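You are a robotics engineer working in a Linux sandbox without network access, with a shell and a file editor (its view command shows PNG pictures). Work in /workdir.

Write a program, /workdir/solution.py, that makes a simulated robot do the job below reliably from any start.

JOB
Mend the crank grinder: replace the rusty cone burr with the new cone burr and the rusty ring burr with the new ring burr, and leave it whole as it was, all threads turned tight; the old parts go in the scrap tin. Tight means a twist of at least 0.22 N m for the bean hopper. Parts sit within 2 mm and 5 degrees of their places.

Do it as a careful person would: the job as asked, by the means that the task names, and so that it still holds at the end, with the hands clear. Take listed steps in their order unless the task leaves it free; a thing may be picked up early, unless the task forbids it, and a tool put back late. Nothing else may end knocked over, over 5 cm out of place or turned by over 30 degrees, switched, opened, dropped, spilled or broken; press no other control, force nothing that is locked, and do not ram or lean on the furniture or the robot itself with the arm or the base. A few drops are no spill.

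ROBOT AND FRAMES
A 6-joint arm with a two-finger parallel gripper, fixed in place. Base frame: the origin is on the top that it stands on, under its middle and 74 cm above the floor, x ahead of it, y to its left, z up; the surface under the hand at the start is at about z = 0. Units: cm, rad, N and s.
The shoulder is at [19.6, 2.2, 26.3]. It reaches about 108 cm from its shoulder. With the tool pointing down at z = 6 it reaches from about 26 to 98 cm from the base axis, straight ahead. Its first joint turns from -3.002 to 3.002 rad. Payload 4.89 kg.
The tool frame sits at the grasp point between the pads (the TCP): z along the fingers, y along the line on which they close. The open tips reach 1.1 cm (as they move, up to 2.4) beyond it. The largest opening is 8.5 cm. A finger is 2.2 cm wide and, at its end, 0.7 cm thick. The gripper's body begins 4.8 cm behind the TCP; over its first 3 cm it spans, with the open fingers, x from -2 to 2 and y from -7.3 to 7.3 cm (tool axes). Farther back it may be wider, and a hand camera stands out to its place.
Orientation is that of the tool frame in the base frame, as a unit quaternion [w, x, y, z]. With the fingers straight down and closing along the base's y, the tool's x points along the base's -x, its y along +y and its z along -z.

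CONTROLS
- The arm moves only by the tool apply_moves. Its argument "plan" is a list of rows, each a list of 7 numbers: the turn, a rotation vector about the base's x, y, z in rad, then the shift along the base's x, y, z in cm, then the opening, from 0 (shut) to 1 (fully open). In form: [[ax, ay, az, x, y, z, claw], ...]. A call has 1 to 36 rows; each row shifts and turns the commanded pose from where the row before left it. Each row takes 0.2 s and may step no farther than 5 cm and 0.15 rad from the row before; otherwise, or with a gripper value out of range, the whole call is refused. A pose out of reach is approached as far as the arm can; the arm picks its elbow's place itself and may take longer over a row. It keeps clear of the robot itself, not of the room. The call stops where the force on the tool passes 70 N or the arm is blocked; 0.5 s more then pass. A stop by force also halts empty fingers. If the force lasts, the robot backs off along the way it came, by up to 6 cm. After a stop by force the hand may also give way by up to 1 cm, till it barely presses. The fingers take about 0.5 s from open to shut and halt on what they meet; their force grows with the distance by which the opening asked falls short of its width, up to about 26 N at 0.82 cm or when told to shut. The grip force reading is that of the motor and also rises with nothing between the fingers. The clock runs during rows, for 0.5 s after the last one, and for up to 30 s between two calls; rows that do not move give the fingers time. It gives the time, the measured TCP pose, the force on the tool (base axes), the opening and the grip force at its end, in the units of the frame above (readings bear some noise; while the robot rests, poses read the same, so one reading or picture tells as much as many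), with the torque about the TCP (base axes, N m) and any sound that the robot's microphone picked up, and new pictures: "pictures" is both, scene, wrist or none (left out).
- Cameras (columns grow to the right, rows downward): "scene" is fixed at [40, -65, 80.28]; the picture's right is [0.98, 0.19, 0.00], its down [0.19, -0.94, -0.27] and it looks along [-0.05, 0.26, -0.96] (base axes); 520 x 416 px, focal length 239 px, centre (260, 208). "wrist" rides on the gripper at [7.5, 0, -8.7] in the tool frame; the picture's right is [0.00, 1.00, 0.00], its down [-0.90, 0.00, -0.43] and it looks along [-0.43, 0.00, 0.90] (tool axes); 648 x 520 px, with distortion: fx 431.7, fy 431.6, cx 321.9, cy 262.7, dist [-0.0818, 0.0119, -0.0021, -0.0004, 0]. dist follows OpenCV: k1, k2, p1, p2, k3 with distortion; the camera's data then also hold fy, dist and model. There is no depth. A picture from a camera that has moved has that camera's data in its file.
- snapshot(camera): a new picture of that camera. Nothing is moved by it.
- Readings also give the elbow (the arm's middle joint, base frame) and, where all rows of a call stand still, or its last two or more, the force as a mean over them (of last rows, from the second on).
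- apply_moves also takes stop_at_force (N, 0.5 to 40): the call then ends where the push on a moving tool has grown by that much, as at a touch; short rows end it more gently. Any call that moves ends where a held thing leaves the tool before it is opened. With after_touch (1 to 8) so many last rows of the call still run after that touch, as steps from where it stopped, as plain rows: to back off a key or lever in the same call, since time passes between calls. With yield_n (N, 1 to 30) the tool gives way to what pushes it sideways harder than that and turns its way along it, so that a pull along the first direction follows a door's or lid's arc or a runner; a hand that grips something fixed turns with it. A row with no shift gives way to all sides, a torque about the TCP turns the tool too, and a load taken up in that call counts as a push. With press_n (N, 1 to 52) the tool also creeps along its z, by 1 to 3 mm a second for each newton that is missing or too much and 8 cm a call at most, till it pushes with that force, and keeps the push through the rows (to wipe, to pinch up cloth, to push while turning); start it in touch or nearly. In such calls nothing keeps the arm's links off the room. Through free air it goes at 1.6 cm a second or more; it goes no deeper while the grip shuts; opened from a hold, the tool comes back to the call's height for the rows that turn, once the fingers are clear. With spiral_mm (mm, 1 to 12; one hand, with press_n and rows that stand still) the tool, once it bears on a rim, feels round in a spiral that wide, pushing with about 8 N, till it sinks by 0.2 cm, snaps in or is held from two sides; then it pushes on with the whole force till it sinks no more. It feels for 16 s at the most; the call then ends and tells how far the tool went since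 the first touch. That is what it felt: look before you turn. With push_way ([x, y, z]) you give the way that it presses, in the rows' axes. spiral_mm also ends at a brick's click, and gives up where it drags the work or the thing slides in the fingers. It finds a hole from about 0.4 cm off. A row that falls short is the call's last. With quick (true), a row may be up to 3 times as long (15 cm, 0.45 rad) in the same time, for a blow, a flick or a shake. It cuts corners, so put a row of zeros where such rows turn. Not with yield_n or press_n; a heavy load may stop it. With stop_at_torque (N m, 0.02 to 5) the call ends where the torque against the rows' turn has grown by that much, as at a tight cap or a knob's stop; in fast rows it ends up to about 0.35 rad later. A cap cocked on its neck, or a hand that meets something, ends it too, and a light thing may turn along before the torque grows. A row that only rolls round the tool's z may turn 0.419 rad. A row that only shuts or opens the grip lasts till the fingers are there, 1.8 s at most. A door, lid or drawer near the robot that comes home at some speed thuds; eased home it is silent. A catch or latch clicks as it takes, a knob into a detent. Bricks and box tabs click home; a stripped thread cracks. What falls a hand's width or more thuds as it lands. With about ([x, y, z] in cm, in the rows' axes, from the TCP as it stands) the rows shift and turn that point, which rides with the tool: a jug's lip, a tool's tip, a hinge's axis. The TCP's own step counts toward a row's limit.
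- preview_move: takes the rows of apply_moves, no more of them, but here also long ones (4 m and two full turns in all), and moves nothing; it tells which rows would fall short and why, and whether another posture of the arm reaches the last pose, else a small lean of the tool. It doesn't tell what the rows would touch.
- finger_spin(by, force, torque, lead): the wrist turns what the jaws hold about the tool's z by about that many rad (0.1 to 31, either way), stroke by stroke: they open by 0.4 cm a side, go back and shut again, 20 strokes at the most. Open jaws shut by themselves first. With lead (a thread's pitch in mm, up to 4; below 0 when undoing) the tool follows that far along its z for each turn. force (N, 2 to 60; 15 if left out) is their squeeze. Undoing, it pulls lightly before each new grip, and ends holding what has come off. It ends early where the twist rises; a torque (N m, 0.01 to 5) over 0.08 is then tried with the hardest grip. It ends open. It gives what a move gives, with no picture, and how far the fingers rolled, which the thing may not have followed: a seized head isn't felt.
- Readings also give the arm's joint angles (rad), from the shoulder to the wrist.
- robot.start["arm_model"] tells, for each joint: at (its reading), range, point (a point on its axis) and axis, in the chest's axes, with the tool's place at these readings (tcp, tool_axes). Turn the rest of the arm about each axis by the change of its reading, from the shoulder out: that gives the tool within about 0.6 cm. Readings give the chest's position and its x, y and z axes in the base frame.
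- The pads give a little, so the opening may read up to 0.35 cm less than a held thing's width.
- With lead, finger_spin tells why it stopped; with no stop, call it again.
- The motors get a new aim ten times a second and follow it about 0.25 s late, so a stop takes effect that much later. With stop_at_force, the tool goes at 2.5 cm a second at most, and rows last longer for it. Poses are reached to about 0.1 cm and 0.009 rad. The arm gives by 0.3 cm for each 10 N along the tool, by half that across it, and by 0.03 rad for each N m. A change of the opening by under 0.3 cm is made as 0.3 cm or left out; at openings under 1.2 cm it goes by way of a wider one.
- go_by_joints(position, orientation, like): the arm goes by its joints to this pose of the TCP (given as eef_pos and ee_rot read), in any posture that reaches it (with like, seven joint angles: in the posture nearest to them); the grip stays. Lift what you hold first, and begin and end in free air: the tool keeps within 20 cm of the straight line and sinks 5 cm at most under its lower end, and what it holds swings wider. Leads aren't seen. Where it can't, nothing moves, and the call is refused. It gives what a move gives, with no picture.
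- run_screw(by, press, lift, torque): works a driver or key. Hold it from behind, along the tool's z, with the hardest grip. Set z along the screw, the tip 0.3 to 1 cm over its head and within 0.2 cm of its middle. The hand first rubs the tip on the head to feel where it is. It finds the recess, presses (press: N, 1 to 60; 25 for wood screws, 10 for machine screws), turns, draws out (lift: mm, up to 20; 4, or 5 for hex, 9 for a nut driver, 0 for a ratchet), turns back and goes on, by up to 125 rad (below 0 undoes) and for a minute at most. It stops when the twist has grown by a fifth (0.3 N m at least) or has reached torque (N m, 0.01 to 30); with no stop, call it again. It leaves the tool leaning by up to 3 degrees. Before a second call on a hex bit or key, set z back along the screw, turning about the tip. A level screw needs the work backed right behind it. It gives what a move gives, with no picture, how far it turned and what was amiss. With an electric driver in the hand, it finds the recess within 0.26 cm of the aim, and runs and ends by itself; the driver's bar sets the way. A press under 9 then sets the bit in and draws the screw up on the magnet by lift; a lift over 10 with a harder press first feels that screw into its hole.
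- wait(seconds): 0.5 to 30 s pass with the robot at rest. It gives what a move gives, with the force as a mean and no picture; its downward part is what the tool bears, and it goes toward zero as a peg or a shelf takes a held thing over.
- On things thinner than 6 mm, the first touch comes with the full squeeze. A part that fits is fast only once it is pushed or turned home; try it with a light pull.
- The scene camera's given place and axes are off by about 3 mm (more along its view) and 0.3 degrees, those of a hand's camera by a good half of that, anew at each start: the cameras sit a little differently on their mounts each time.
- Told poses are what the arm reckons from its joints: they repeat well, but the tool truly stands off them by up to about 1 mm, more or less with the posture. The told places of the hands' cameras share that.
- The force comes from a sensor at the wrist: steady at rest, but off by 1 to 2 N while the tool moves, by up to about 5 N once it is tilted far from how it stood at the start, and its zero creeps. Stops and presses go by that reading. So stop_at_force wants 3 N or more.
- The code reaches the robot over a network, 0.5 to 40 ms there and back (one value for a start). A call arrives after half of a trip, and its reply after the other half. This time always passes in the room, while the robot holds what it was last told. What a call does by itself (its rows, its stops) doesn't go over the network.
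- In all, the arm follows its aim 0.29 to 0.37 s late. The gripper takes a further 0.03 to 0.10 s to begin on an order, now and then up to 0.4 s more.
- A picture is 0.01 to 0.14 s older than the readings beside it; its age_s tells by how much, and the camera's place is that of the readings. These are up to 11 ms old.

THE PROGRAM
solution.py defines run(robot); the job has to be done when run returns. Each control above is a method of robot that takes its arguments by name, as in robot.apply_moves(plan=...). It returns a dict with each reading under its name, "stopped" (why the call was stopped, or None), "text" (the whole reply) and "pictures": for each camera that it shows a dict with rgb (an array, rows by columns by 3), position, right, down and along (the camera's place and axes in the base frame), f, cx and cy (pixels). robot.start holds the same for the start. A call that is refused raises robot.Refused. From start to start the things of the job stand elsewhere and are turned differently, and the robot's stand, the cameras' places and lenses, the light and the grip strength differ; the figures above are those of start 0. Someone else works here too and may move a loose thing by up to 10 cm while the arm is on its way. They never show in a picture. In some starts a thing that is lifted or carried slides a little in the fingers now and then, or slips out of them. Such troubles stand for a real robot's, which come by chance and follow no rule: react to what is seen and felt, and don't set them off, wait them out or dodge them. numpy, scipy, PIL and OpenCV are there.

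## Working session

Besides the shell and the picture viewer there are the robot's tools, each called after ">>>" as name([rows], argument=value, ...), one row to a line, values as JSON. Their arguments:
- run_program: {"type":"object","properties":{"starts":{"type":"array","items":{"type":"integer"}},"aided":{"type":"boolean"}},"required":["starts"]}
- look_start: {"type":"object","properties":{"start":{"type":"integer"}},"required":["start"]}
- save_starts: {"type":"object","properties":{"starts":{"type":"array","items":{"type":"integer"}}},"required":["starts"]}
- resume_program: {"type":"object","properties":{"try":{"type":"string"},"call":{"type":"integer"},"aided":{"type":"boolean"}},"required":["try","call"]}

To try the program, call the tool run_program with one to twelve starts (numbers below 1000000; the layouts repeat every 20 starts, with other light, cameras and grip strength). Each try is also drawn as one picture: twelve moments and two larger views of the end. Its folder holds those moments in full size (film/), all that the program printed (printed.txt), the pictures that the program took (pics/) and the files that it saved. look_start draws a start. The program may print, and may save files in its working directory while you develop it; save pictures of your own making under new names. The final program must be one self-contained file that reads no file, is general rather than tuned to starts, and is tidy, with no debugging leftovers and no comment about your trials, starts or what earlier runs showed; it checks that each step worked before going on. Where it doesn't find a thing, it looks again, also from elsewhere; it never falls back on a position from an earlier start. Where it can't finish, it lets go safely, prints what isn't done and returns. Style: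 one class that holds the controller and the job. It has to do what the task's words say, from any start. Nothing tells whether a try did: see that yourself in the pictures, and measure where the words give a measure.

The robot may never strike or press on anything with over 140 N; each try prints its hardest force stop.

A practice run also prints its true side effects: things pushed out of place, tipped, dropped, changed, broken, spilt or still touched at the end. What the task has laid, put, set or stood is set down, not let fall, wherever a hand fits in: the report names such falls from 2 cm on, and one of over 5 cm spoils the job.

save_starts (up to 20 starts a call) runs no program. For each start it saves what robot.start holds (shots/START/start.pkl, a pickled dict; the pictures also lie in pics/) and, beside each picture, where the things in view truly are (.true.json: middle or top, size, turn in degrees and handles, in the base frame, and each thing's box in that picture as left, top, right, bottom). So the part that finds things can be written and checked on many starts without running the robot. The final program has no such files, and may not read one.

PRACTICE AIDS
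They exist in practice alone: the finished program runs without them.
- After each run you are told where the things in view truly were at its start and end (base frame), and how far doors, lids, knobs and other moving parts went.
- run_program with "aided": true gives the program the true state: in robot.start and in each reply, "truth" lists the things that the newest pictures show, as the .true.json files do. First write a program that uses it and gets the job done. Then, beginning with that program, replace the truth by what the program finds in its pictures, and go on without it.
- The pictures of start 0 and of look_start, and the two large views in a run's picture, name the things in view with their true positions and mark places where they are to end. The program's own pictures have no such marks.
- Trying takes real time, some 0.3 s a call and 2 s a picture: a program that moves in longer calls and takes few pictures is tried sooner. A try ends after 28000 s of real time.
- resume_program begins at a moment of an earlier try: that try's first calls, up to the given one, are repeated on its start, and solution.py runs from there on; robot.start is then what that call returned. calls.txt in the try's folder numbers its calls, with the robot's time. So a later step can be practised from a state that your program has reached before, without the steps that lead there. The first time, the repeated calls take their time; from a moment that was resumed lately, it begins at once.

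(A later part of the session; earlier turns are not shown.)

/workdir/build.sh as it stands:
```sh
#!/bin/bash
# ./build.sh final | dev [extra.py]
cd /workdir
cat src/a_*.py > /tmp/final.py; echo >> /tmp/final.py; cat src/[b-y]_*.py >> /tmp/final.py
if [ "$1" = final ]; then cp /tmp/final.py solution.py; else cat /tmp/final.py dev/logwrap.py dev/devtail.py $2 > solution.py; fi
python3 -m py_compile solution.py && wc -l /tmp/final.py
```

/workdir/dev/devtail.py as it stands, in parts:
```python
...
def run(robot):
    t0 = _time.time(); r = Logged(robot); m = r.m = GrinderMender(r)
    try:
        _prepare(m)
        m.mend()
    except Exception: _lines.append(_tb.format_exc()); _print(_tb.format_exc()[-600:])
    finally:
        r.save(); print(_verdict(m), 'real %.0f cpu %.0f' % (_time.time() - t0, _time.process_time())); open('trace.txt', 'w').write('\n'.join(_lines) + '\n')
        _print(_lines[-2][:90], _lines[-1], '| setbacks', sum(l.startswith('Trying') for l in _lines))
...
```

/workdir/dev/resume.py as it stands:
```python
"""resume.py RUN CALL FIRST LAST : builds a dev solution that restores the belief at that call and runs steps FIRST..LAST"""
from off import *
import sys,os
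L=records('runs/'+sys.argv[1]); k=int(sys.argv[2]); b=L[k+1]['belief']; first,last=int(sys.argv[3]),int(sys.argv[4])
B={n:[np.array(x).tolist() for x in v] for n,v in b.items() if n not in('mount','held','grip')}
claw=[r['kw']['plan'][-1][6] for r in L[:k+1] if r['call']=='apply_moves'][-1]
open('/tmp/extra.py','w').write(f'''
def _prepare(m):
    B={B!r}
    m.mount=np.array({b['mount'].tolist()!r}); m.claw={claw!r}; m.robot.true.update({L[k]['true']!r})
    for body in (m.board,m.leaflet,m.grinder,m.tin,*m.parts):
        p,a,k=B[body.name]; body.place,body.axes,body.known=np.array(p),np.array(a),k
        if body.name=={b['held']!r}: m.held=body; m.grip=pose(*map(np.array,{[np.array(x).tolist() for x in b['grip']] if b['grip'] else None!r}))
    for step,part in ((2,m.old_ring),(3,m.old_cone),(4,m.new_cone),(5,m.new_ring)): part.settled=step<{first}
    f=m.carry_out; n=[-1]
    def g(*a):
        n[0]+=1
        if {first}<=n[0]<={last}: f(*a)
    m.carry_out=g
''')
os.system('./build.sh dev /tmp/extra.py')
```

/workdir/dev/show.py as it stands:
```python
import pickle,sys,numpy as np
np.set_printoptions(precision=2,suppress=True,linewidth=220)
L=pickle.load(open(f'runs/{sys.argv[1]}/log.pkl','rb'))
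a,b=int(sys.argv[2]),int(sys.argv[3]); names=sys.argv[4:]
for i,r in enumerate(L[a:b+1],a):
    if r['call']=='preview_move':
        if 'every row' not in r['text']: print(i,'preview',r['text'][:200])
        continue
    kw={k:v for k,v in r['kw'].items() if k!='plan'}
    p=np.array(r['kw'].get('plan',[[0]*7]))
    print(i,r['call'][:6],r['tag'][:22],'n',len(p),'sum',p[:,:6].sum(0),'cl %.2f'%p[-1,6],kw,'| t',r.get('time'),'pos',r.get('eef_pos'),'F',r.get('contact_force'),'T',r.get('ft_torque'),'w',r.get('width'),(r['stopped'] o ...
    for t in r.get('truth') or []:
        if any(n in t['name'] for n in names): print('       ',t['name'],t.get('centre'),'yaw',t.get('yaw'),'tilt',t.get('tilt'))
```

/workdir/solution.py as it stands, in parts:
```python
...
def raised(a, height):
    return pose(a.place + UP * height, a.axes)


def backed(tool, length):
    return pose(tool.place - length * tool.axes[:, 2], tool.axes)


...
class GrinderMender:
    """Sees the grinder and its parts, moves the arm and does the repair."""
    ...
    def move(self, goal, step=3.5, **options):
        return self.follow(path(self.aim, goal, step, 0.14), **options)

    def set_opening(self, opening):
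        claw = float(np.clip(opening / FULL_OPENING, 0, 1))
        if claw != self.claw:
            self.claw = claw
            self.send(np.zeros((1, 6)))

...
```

```bash
cd /workdir; grep "rusty cone" runs/041_start82/trace.txt | cut -c1-170; echo; for d in runs/03[39]_start* runs/041_start*; do grep -H -A12 "DROP rusty" $d/trace.txt | grep "DROP rusty\|search.*: 0.[5-9]" | cut -c6-135 | sed 's/trace.txt//' ; done
```

```text
  [95 t263 c1.0] inspect:rusty cone True 0.84 G[-0.1 -0.  15.4] z 13.68 err [-0.03  0.07  0.08] tilt 0/0 yaw -90.0 | grinder err [-0.03  0.06 -0.05] tilt 0/0 yaw -90.0 of
  [104 t277 c0.4] pick_up:rusty cone w 1.55 grip [-0.03 -0.    4.33] skew 0.2 lean 0 roll -0.6
  DROP rusty cone burr at G [18.6  1.  19.4]
Trying again to put the rusty cone burr in the tin: it slipped out of the fingers.
  [120 t300 c0.9] search:rusty cone 1 tilts reach 13: 0.76 at G[18.6  1.   3.3] err [-0.06  0.03  0.06] tilt 0/0 yaw -68.0
  [127 t312 c0.4] inspect:rusty cone True 0.74 G[18.6  1.   3.3] z 1.56 err [-0.04  0.04  0.06] tilt 0/0 yaw -68.0
  [136 t326 c1.1] pick_up:rusty cone w 1.58 grip [ 0.01 -0.    4.32] skew 0.0 lean 0 roll 1.5
  [139 t328 c0.0] measure_grip:rusty cone 0.57 grip [-0.01 -0.04  4.41] skew 0.2 err [-0.1  -0.01 -0.07] tilt 0/0 yaw -60.0
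  [142 t333 c0.0] lower:rusty cone above -0.09 z 1.47 err [-0.05 -0.03 -0.03] tilt 0/0 yaw -60.0
  [152 t347 c0.4] inspect:rusty cone True 0.76 G[18.5  1.   3.2] z 1.50 err [-0.02  0.    0.  ] tilt 0/0 yaw -60.0
  [412 t842 c0.4] inspect:rusty cone True 0.77 G[18.5  1.   3.2] z 1.54 err [-0.04 -0.01  0.04] tilt 0/0 yaw -60.0

033_start40/:  DROP rusty ring burr at G [ 2.7 -0.5 20.9]
033_start40/-  [218 t427 c1.4] search:rusty ring 1 tilts reach 13: 0.55 at G[10.1 -2.8  2.6] err [-0.38  0.42 -0.93] tilt
033_start40/-  [225 t442 c0.3] search:rusty ring 1 tilts reach 4: 0.52 at G[10.1 -2.9  2.5] err [-0.52  0.32 -1.  ] tilt 
033_start40/-  [225 t442 c3.2] search:rusty ring 19 tilts reach 4: 0.85 at G[10.7 -2.8  3.5] err [-0.   -0.01 -0.02] tilt
033_start40/-  [252 t481 c3.1] search:rusty ring 19 tilts reach 4: 0.72 at G[15.6 -3.3  3.5] err [-0.08 -0.02 -0.19] tilt
033_start41/:  DROP rusty ring burr at G [ 0.  -0.1 17. ]
033_start41/-  [86 t224 c21.1] search:rusty ring 12 tilts reach 13: 0.69 at G[-0.3 -0.  15.4] err [0.25 0.05 0.33] tilt 1
033_start41/:  DROP rusty cone burr at G [-0.  -0.1 19.3]
033_start41/-  [150 t333 c1.0] search:rusty cone 1 tilts reach 13: 0.85 at G[-0.  -0.  15.3] err [-0.05  0.03  0.04] tilt
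033_start44/:  DROP rusty ring burr at G [ 5.9 -1.1 20.5]
033_start44/-  [291 t526 c22.6] search:rusty ring 12 tilts reach 13: 0.82 at G[10.7 -0.9  3.6] err [ 0.11 -0.05 -0.08] ti
033_start44/-  [325 t598 c3.5] search:rusty ring 19 tilts reach 4: 0.77 at G[18.5 -4.4  3.6] err [ 0.04 -0.02 -0.1 ] tilt
033_start47/:  DROP rusty ring burr at G [ 8.9 -2.9 20.6]
033_start47/-  [119 t339 c1.2] search:rusty ring 1 tilts reach 13: 0.88 at G[ 8.8 -3.   2.5] err [ 0.15  0.1  -0.05] tilt
033_start47/:  DROP rusty cone burr at G [ 0.1 -0.1 19.4]
033_start47/-  [185 t435 c1.0] search:rusty cone 1 tilts reach 13: 0.87 at G[ 0.1 -0.1 15.3] err [0.16 0.07 0.05] tilt 0/
033_start51/:  DROP rusty ring burr at G [-0.1 -0.  21.9]
033_start51/-  [99 t274 c1.4] search:rusty ring 1 tilts reach 13: 0.55 at G[ 0.6 -0.5 15.1] err [-0.3   0.29  0.05] tilt 
033_start51/:  DROP rusty cone burr at G [ 0.2 -0.2 19.3]
033_start51/-  [168 t369 c1.1] search:rusty cone 1 tilts reach 13: 0.88 at G[ 0.3 -0.2 15.3] err [ 0.01 -0.05  0.02] tilt
033_start57/:  DROP rusty ring burr at G [-0.  0. 22.]
033_start59/:  DROP rusty ring burr at G [-0.1 -0.1 21.9]
033_start59/-  [94 t251 c0.6] search:rusty ring 1 tilts reach 4: 0.51 at G[-0.7  0.2 16.5] err [0.29 0.68 1.41] tilt 3/0 
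033_start59/-  [94 t251 c7.1] search:rusty ring 19 tilts reach 4: 0.88 at G[-0.1 -0.1 15. ] err [-0.05  0.07 -0.07] tilt 
039_start68/:  DROP rusty ring burr at G [-0.1  0.  19. ]
039_start68/-  [86 t248 c16.5] search:rusty ring 12 tilts reach 13: 0.69 at G[-0.3 -0.1 15.3] err [-0.06  0.08  0.22] til
039_start69/:  DROP rusty ring burr at G [-0.1  0.  15.1]
039_start69/-  [125 t301 c1.0] search:rusty cone 1 tilts reach 13: 0.86 at G[-0.1  0.  15.4] err [-0.04 -0.14  0.07] tilt
039_start69/:  DROP rusty cone burr at G [-0.1  0.  19.3]
039_start69/-  [155 t348 c1.0] search:rusty cone 1 tilts reach 13: 0.85 at G[-0.1 -0.  15.3] err [-0.07 -0.11  0.05] tilt
039_start69/-  [223 t453 c1.1] search:new cone 1 tilts reach 13: 0.67 at G[-12.1  -0.    2.7] err [-0.04 -0.1  -0.06] til
039_start70/:  DROP rusty cone burr at G [ 0.  -0.1 16.7]
039_start70/-  [119 t290 c1.1] search:rusty cone 1 tilts reach 13: 0.86 at G[ 0.  -0.1 15.4] err [0.09 0.05 0.05] tilt 0/
039_start70/-  [157 t348 c0.3] search:rusty cone 1 tilts reach 3: 0.80 at G[19.4  1.3  3.3] err [0.03 0.12 0.06] tilt 0/0
039_start72/:  DROP rusty ring burr at G [-0.  0. 15.]
039_start72/:  DROP rusty cone burr at G [-0.  -0.  15.3]
039_start72/-  [591 t711 c2.2] search:new cone 2 tilts reach 13: 0.63 at G[-17.1   0.5   2.1] err [-0.02  0.01 -0.1 ] til
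039_start73/:  DROP rusty cone burr at G [15.4  1.1 19.4]
039_start73/-  [151 t367 c0.9] search:rusty cone 1 tilts reach 13: 0.83 at G[15.4  1.2  3.3] err [ 0.07 -0.08  0.06] tilt
041_start76/:  DROP rusty ring burr at G [-0.1 -0.  17. ]
041_start76/-  [92 t257 c0.6] search:rusty ring 1 tilts reach 4: 0.51 at G[-0.7 -0.2 16.3] err [-0.35  0.63  1.24] tilt 3
041_start76/-  [92 t257 c5.3] search:rusty ring 19 tilts reach 4: 0.81 at G[-0.1  0.  15.1] err [-0.13  0.01  0.02] tilt 
041_start76/:  DROP rusty cone burr at G [-0.  -0.  15.4]
041_start77/:  DROP rusty ring burr at G [ 0. -0. 17.]
041_start77/-  [145 t349 c18.8] search:rusty ring 12 tilts reach 13: 0.72 at G[-0.3 -0.1 15.4] err [ 0.26 -0.23  0.25] ti
041_start78/:  DROP rusty ring burr at G [ 0. -0. 15.]
041_start78/-  [163 t394 c0.2] search:new cone 1 tilts reach 3: 0.52 at G[-23.1  10.6   2.7] err [-0.02  0.04 -0.09] tilt
041_start78/-  [163 t394 c1.8] search:new cone 19 tilts reach 3: 0.53 at G[-23.3  10.5   2.7] err [ 0.15  0.06 -0.12] til
041_start82/:  DROP rusty cone burr at G [18.6  1.  19.4]
041_start82/-  [120 t300 c0.9] search:rusty cone 1 tilts reach 13: 0.76 at G[18.6  1.   3.3] err [-0.06  0.03  0.06] tilt
041_start82/-  [183 t395 c1.0] search:new cone 1 tilts reach 13: 0.67 at G[-12.8  -5.1   2.8] err [-0.11  0.   -0.01] til
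041_start83/:  DROP rusty cone burr at G [-0.1 -0.  17.9]
041_start83/-  [118 t307 c1.2] search:rusty cone 1 tilts reach 13: 0.84 at G[-0.1 -0.1 15.3] err [0.04 0.03 0.03] tilt 0/
041_start84/:  DROP rusty ring burr at G [-0.1 -0.1 21.9]
041_start84/-  [93 t260 c6.2] search:rusty ring 19 tilts reach 4: 0.84 at G[-0.   0.1 15.1] err [ 0.06 -0.14 -0.02] tilt 
041_start84/:  DROP rusty cone burr at G [-0.1 -0.  16.6]
041_start84/-  [192 t414 c0.9] search:new cone 1 tilts reach 13: 0.78 at G[ -5.5 -11.6   2.8] err [-0.08 -0.12 -0.02] til
```

```bash
cd /workdir; ./py dev/resume.py 037_start44 120 9 9
```

```text
1289 /tmp/final.py
```

>>> resume_program(try="037_start44", call=120, aided=true)

```text
start 44: the program ran to its end; ended at 286 s after 1 calls; force stops 0; side effects: cone burr worn was dropped, not set down; picture: runs/042_start44/film.png
truly, at the start (base frame, cm): new cone burr middle [48.5, -23.1, 2.8], turned -85.0 degrees; new ring burr middle [56.9, -2.7, 2.6], turned 167.0 degrees; bean hopper middle [60.5, -18.7, 17.8], turned -45.0 degrees; rusty ring burr middle [60.5, -18.7, 15.1], turned -45.0 degrees; scrap tin top [70.7, -33.2, 1.5], turned -45.0 degrees
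truly, at the end (base frame, cm): new cone burr middle [48.5, -23.1, 2.8], turned -85.0 degrees; new ring burr middle [56.9, -2.7, 2.6], turned 167.0 degrees; bean hopper middle [43.9, -9.9, 5.1], turned 15.0 degrees; rusty cone burr middle [65.1, -33.5, 2.6], turned -13.0 degrees; rusty ring burr middle [69.4, -34.8, 3.0], turned -52.0 degrees; scrap tin top [70.7, -33.2, 1.5], turned -45.0 degrees; grinder crank middle [69.5, -19.7, 8.1], turned to 0.0 degrees (shut 0.0, open 360.0); crank grinder middle [61.5, -17.7, 8.3], turned -45.0 degrees; scrap tin middle [70.7, -33.2, 2.2], turned -45.0 degrees; grinder repair board middle [61.2, -18.0, 0.6], turned -45.0 degrees; grinder leaflet middle [103.2, -20.0, 13.3], turned -46.0 degrees
truly, parts that move: grinder crank turns from 0 (shut) to 360 (open) degrees: 0 at the start, 0 to 0 on the way, 0 at the end
The grinder is mended. BAD 17.8/20 20.7/32 22.7/60 real 1 cpu 0 | setbacks 0
```

```bash
cd /workdir; ./py dev/resume.py 041_start82 120 3 3; cat >> solution.py <<'E'
_pick = GrinderMender.pick_up
def _pick2(self, part):
    _pick(self, part); self.move(raised(self.aim, 9))
GrinderMender.pick_up = _pick2
E
```

```text
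1289 /tmp/final.py
```

>>> resume_program(try="041_start82", call=120, aided=true)

```text
start 82: the program ran to its end; ended at 370 s after 44 calls; force stops 0; side effects: cone burr worn was dropped, not set down; picture: runs/043_start82/film.png
truly, at the start (base frame, cm): new cone burr middle [24.4, -43.3, 2.8], turned 45.0 degrees; new ring burr middle [40.7, -39.9, 2.6], turned 111.0 degrees; bean hopper middle [29.5, -56.0, 17.8], turned -90.0 degrees; rusty cone burr middle [29.5, -56.0, 15.3], turned -90.0 degrees; rusty ring burr middle [29.5, -56.0, 15.1], turned -90.0 degrees; scrap tin top [26.5, -73.5, 1.5], turned -90.0 degrees; crank grinder middle [31.0, -56.0, 8.3], turned -90.0 degrees; grinder crank middle [35.3, -63.1, 8.1], turned to 0.0 degrees (shut 0.0, open 360.0)
truly, at the end (base frame, cm): new cone burr middle [24.4, -43.3, 2.8], turned 45.0 degrees; new ring burr middle [40.7, -39.9, 2.6], turned 111.0 degrees; bean hopper middle [17.9, -36.1, 5.1], turned -57.0 degrees; rusty cone burr middle [30.6, -74.5, 3.2], turned -60.0 degrees; rusty ring burr middle [24.4, -73.5, 3.0], turned -98.0 degrees; scrap tin top [26.5, -73.5, 1.5], turned -90.0 degrees; grinder crank middle [35.2, -63.1, 8.1], turned to 0.0 degrees (shut 0.0, open 360.0); scrap tin middle [26.5, -73.5, 2.2], turned -90.0 degrees; crank grinder middle [30.9, -56.0, 8.3], turned -90.0 degrees; grinder repair board middle [30.5, -56.0, 0.6], turned -90.0 degrees; grinder leaflet middle [58.5, -89.0, 13.3], turned -90.0 degrees
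truly, parts that move: grinder crank turns from 0 (shut) to 360 (open) degrees: 0 at the start, 0 to 0 on the way, 0 at the end
The grinder is mended. BAD 18.5/15 23.3/21 26.3/33 real 52 cpu 4 | setbacks 0
```

```bash
cd /workdir; ./py dev/resume.py 037_start44 120 3 3; cat >> solution.py <<'E'
def _scrap(self):
    part = self.held
    self.move(backed(self.aim, -4.1), 0.3, stop_at_force=4); self.held = None; self.set_opening(self.opening + 0.6); self.move(backed(self.aim, 4), 2); part.settled = True
GrinderMender.scrap = _scrap
E
```

```text
1289 /tmp/final.py
```

>>> resume_program(try="037_start44", call=120, aided=true)

```text
start 44: the program ran to its end; ended at 623 s after 132 calls; force stops 0; side effects: cone burr worn was dropped, not set down; picture: runs/044_start44/film.png
truly, at the start (base frame, cm): new cone burr middle [48.5, -23.1, 2.8], turned -85.0 degrees; new ring burr middle [56.9, -2.7, 2.6], turned 167.0 degrees; bean hopper middle [60.5, -18.7, 17.8], turned -45.0 degrees; rusty ring burr middle [60.5, -18.7, 15.1], turned -45.0 degrees; scrap tin top [70.7, -33.2, 1.5], turned -45.0 degrees
truly, at the end (base frame, cm): new cone burr middle [48.5, -23.1, 2.8], turned -85.0 degrees; new ring burr middle [56.9, -2.7, 2.6], turned 167.0 degrees; bean hopper middle [43.9, -9.9, 5.1], turned 15.0 degrees; rusty cone burr middle [67.0, -35.3, 2.6], turned -17.0 degrees; rusty ring burr middle [69.9, -36.1, 3.0], turned -57.0 degrees; scrap tin top [71.3, -34.8, 1.5], turned -51.0 degrees; grinder crank middle [69.2, -19.9, 8.1], turned to -0.0 degrees (shut 0.0, open 360.0); scrap tin middle [71.3, -34.8, 2.2], turned -51.0 degrees; crank grinder middle [61.2, -17.6, 8.3], turned -47.0 degrees; grinder repair board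 middle [61.2, -18.0, 0.6], turned -45.0 degrees; grinder leaflet middle [103.2, -20.0, 13.3], turned -46.0 degrees
truly, parts that move: grinder crank turns from 0 (shut) to 360 (open) degrees: 0 at the start, 0 to 0 on the way, -0 at the end
The grinder is mended. BAD 17.6/22 20.5/34 22.4/62 real 316 cpu 124 | setbacks 11
```

```bash
cd /workdir; cut -c1-200 runs/044_start44/trace.txt | head -30; python3 dev/show.py 044_start44 18 48 'rusty cone burr' | cut -c1-250
```

```text
  [9 t300 c1.0] search:rusty cone 1 tilts reach 13: 0.22 at G[13.3 -8.3  3.5] err [-0.98 -0.51  0.85] tilt 4/101 yaw -13.0
  [9 t300 c2.5] search:rusty cone 2 tilts reach 13: 0.67 at G[13.7 -7.2  2.6] err [ 0.1  -0.04 -0.01] tilt 100/101 yaw -13.0
  [16 t317 c0.4] inspect:rusty cone True 0.70 G[13.8 -7.2  2.6] z 2.90 err [ 0.11 -0.06 -0.01] tilt 100/101 yaw -13.0
Trying again to put the rusty cone burr in the tin: the hand met something on its way.
  [27 t343 c0.4] inspect:rusty cone True 0.65 G[13.8 -7.2  2.6] z 2.91 err [ 0.1  -0.05  0.  ] tilt 100/101 yaw -13.0
Trying again to put the rusty cone burr in the tin: it slipped out of the fingers.
  [49 t390 c1.0] search:rusty cone 1 tilts reach 13: 0.36 at G[20.  -5.7  3. ] err [ 3.67 -1.6   0.38] tilt 5/101 yaw -17.0
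  [49 t390 c2.6] search:rusty cone 2 tilts reach 13: 0.66 at G[16.3 -7.1  2.5] err [-0.   -0.   -0.08] tilt 100/101 yaw -17.0
  [56 t411 c0.0] shift:scrap tin err [-0.27 -0.33  0.03] tilt 1/0 yaw -51.0
  [56 t411 c1.1] track: MOVED grinder True err [ 0.34 -0.08 -0.05] tilt 0/0 yaw -47.0 tin True err [-0.27 -0.33  0.03] tilt 1/0 yaw -51.0
  [56 t411 c1.4] inspect:rusty cone True 0.68 G[16.3 -7.1  2.6] z 2.91 err [ 0.01 -0.01  0.  ] tilt 100/101 yaw -17.0
Trying again to put the rusty cone burr in the tin: the hand finds no clear way.
  [65 t436 c0.4] inspect:rusty cone True 0.65 G[16.3 -7.1  2.6] z 2.91 err [ 0.   -0.   -0.01] tilt 101/101 yaw -17.0
Trying again to put the rusty cone burr in the tin: the hand finds no clear way.
  [74 t460 c0.4] inspect:rusty cone True 0.64 G[16.3 -7.1  2.6] z 2.93 err [ 0.04 -0.03  0.01] tilt 101/101 yaw -17.0
Trying again to put the rusty cone burr in the tin: the hand finds no clear way.
  [82 t483 c0.4] inspect:rusty cone True 0.61 G[16.3 -7.2  2.6] z 2.86 err [ 0.02 -0.04 -0.05] tilt 101/101 yaw -17.0
Trying again to put the rusty cone burr in the tin: the hand finds no clear way.
  [90 t505 c0.4] inspect:rusty cone True 0.61 G[16.3 -7.1  2.7] z 3.01 err [ 0.02 -0.02  0.06] tilt 102/101 yaw -17.0
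Trying again to put the rusty cone burr in the tin: the hand finds no clear way.
  [98 t527 c0.4] inspect:rusty cone True 0.66 G[16.3 -7.2  2.6] z 2.94 err [-0.   -0.02  0.04] tilt 100/101 yaw -17.0
Trying again to put the rusty cone burr in the tin: the hand finds no clear way.
  [106 t548 c0.4] inspect:rusty cone True 0.60 G[16.3 -7.1  2.6] z 2.91 err [ 0.01 -0.01 -0.  ] tilt 100/101 yaw -17.0
Trying again to put the rusty cone burr in the tin: the hand finds no clear way.
  [114 t573 c0.4] inspect:rusty cone True 0.58 G[16.3 -7.2  2.6] z 2.91 err [-0.   -0.01  0.01] tilt 100/101 yaw -17.0
Trying again to put the rusty cone burr in the tin: the hand finds no clear way.
  [122 t596 c0.4] inspect:rusty cone True 0.63 G[16.3 -7.2  2.6] z 2.93 err [-0.   -0.02  0.02] tilt 101/101 yaw -17.0
Trying again to put the rusty cone burr in the tin: the hand finds no clear way.
  [130 t620 c0.4] inspect:rusty cone True 0.57 G[16.3 -7.2  2.7] z 3.06 err [-0.   -0.01  0.07] tilt 103/101 yaw -17.0
The grinder is mended.
18 apply_ pick_up:rusty cone bur n 4 sum [-0.44  0.07 -0.04  0.01  2.02  0.  ] cl 1.00 {} | t 329.0 pos [64.82, -31.97, 16.54] F [0.8, 0.4, 0.4] T [0.01, 0.09, -0.05] w 8.47  []
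        rusty cone burr [65.1, -33.5, 2.6] yaw -13.0 tilt 101
19 apply_ pick_up:rusty cone bur n 3 sum [-0.    0.   -0.   -0.   -0.01 -7.69] cl 1.00 {'stop_at_force': 12} | t 333.1 pos [64.91, -32.08, 9.1] F [1.5, -0.4, 1.2] T [0.1, 0.13, -0.06] w 8.47 stopped in row 3: the force on the tool changed by as much 
        rusty cone burr [65.2, -33.5, 2.6] yaw -13.0 tilt 101
20 apply_  n 3 sum [0.   0.   0.   0.45 2.06 4.53] cl 1.00 {} | t 334.3 pos [65.33, -29.95, 13.57] F [0.6, 0.6, 0.0] T [-0.05, 0.06, -0.07] w 8.5  []
        rusty cone burr [65.1, -33.5, 2.6] yaw -13.0 tilt 101
22 apply_ inspect:rusty cone bur n 1 sum [0.   0.   0.   0.   0.   2.87] cl 1.00 {} | t 335.3 pos [65.31, -29.9, 16.42] F [0.4, 0.6, 0.1] T [-0.04, 0.03, -0.04] w 8.47  []
        rusty cone burr [65.1, -33.5, 2.6] yaw -13.0 tilt 101
23 apply_ inspect:rusty cone bur n 9 sum [ 0.38 -0.33 -1.09 -0.71 -3.36  0.02] cl 1.00 {} | t 337.7 pos [64.59, -33.24, 16.46] F [0.6, 0.3, -0.1] T [-0.02, 0.07, 0.0] w 8.47  []
        rusty cone burr [65.1, -33.5, 2.6] yaw -13.0 tilt 101
24 apply_ inspect:rusty cone bur n 1 sum [0. 0. 0. 0. 0. 0.] cl 1.00 {'pictures': 'wrist'} | t 338.6 pos [64.58, -33.25, 16.46] F [0.7, 0.1, -0.1] T [0.01, 0.07, 0.0] w 8.47  []
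        rusty cone burr [65.1, -33.5, 2.6] yaw -13.0 tilt 101
26 apply_ inspect:rusty cone bur n 15 sum [-0.   -0.01 -1.96  1.06  0.16  0.01] cl 1.00 {} | t 342.4 pos [65.64, -33.09, 16.42] F [0.3, 0.1, -0.1] T [-0.01, 0.05, -0.01] w 8.47  []
        rusty cone burr [65.1, -33.5, 2.6] yaw -13.0 tilt 101
27 apply_ inspect:rusty cone bur n 1 sum [0. 0. 0. 0. 0. 0.] cl 1.00 {'pictures': 'wrist'} | t 343.2 pos [65.64, -33.14, 16.46] F [0.3, 0.3, 0.4] T [-0.03, 0.06, 0.0] w 8.5  []
        rusty cone burr [65.1, -33.5, 2.6] yaw -13.0 tilt 101
29 apply_ pick_up:rusty cone bur n 23 sum [-0.3   0.73  3.   -0.87  1.13  0.  ] cl 1.00 {} | t 358.9 pos [64.71, -31.91, 16.46] F [0.3, 0.3, 0.2] T [0.02, 0.03, -0.05] w 8.47  []
        rusty cone burr [65.1, -33.5, 2.6] yaw -13.0 tilt 101
30 apply_ pick_up:rusty cone bur n 3 sum [-0.    0.    0.    0.03 -0.03 -7.64] cl 1.00 {'stop_at_force': 12} | t 362.6 pos [64.72, -31.98, 8.83] F [0.6, 1.0, 0.4] T [-0.07, 0.07, -0.03] w 8.47  []
        rusty cone burr [65.1, -33.5, 2.6] yaw -13.0 tilt 101
31 apply_ pick_up:rusty cone bur n 1 sum [0. 0. 0. 0. 0. 0.] cl 0.61 {} | t 363.6 pos [64.72, -31.98, 8.82] F [0.4, 0.8, 0.4] T [-0.03, 0.03, -0.02] w 5.21  []
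        rusty cone burr [65.1, -33.5, 2.6] yaw -13.0 tilt 101
32 apply_ pick_up:rusty cone bur n 1 sum [0. 0. 0. 0. 0. 0.] cl 0.61 {'pictures': 'wrist'} | t 364.4 pos [64.72, -31.98, 8.82] F [0.6, 0.6, 0.5] T [-0.02, 0.06, -0.04] w 5.21  []
        rusty cone burr [65.1, -33.5, 2.6] yaw -13.0 tilt 101
33 apply_ pick_up:rusty cone bur n 1 sum [ 0.    0.    0.   -0.02 -0.45 -0.9 ] cl 0.61 {} | t 365.4 pos [64.72, -32.43, 7.9] F [0.2, 0.8, 0.7] T [-0.02, 0.0, -0.02] w 5.21  []
        rusty cone burr [65.1, -33.5, 2.6] yaw -13.0 tilt 101
34 apply_ pick_up:rusty cone bur n 6 sum [-0.    0.    0.   -0.24 -1.25 -2.7 ] cl 0.61 {'stop_at_force': 7} | t 367.2 pos [64.48, -33.66, 5.18] F [0.3, 0.5, 0.4] T [0.0, 0.01, -0.01] w 5.21  []
        rusty cone burr [65.1, -33.5, 2.6] yaw -13.0 tilt 101
35 apply_ pick_up:rusty cone bur n 1 sum [0. 0. 0. 0. 0. 0.] cl 0.00 {} | t 372.8 pos [64.54, -33.62, 5.49] F [0.3, 1.4, 5.6] T [-0.14, -0.07, 0.1] w 2.69  []
        rusty cone burr [65.5, -33.9, 2.6] yaw -8.0 tilt 101
36 apply_ pick_up:rusty cone bur n 3 sum [-0.   -0.   -0.    0.32  1.67  3.62] cl 0.00 {} | t 374.1 pos [64.76, -31.99, 8.83] F [0.3, 0.8, 0.1] T [-0.04, 0.03, -0.04] w 0.0  []
        rusty cone burr [67.0, -35.3, 2.6] yaw -17.0 tilt 101
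37 apply_  n 3 sum [-0.    0.    0.    0.41  2.08  4.53] cl 0.00 {} | t 375.3 pos [65.18, -29.97, 13.38] F [0.6, 0.2, -0.4] T [-0.01, 0.06, -0.07] w 0.0  []
        rusty cone burr [67.0, -35.3, 2.6] yaw -17.0 tilt 101
38 apply_  n 1 sum [0. 0. 0. 0. 0. 0.] cl 1.00 {} | t 376.7 pos [65.22, -29.94, 13.36] F [0.2, 0.5, 0.2] T [-0.02, 0.01, -0.03] w 8.47  []
        rusty cone burr [67.0, -35.3, 2.6] yaw -17.0 tilt 101
40 apply_  n 5 sum [ 0.    0.    0.    0.    0.   14.79] cl 1.00 {} | t 378.5 pos [65.22, -29.93, 28.21] F [0.4, 0.8, 0.1] T [-0.05, 0.05, -0.04] w 8.47  []
        rusty cone burr [67.0, -35.3, 2.6] yaw -17.0 tilt 101
41 apply_  n 5 sum [ 0.41 -0.16 -0.35 -3.93 -3.99 -0.01] cl 1.00 {} | t 380.1 pos [61.29, -33.88, 28.16] F [0.6, 0.2, -0.3] T [-0.01, 0.09, -0.02] w 8.47  []
        rusty cone burr [67.0, -35.3, 2.6] yaw -17.0 tilt 101
42 apply_  n 1 sum [0. 0. 0. 0. 0. 0.] cl 1.00 {'pictures': 'wrist'} | t 380.9 pos [61.29, -33.87, 28.16] F [0.6, 0.4, 0.1] T [-0.04, 0.1, -0.02] w 8.47  []
        rusty cone burr [67.0, -35.3, 2.6] yaw -17.0 tilt 101
44 apply_  n 17 sum [ 0.   -0.   -2.35  6.14  6.11  0.01] cl 1.00 {} | t 385.2 pos [67.41, -27.75, 28.1] F [0.4, 0.2, 0.0] T [-0.02, 0.05, 0.0] w 8.47  []
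        rusty cone burr [67.0, -35.3, 2.6] yaw -17.0 tilt 101
45 apply_  n 1 sum [0. 0. 0. 0. 0. 0.] cl 1.00 {'pictures': 'wrist'} | t 386.0 pos [67.4, -27.77, 28.11] F [0.4, -0.1, 0.1] T [0.02, 0.04, -0.02] w 8.47  []
        rusty cone burr [67.0, -35.3, 2.6] yaw -17.0 tilt 101
47 apply_  n 2 sum [0.   0.   0.   0.   0.   3.81] cl 1.00 {} | t 387.2 pos [67.39, -27.76, 31.97] F [0.5, 0.2, -0.1] T [0.0, 0.07, -0.01] w 8.47  []
        rusty cone burr [67.0, -35.3, 2.6] yaw -17.0 tilt 101
48 apply_  n 9 sum [ 0.   -0.    1.18 -6.06 -0.07 -0.01] cl 1.00 {} | t 389.6 pos [61.36, -27.86, 31.97] F [0.8, 0.3, -0.3] T [-0.01, 0.12, -0.02] w 8.47  []
        rusty cone burr [67.0, -35.3, 2.6] yaw -17.0 tilt 101
```

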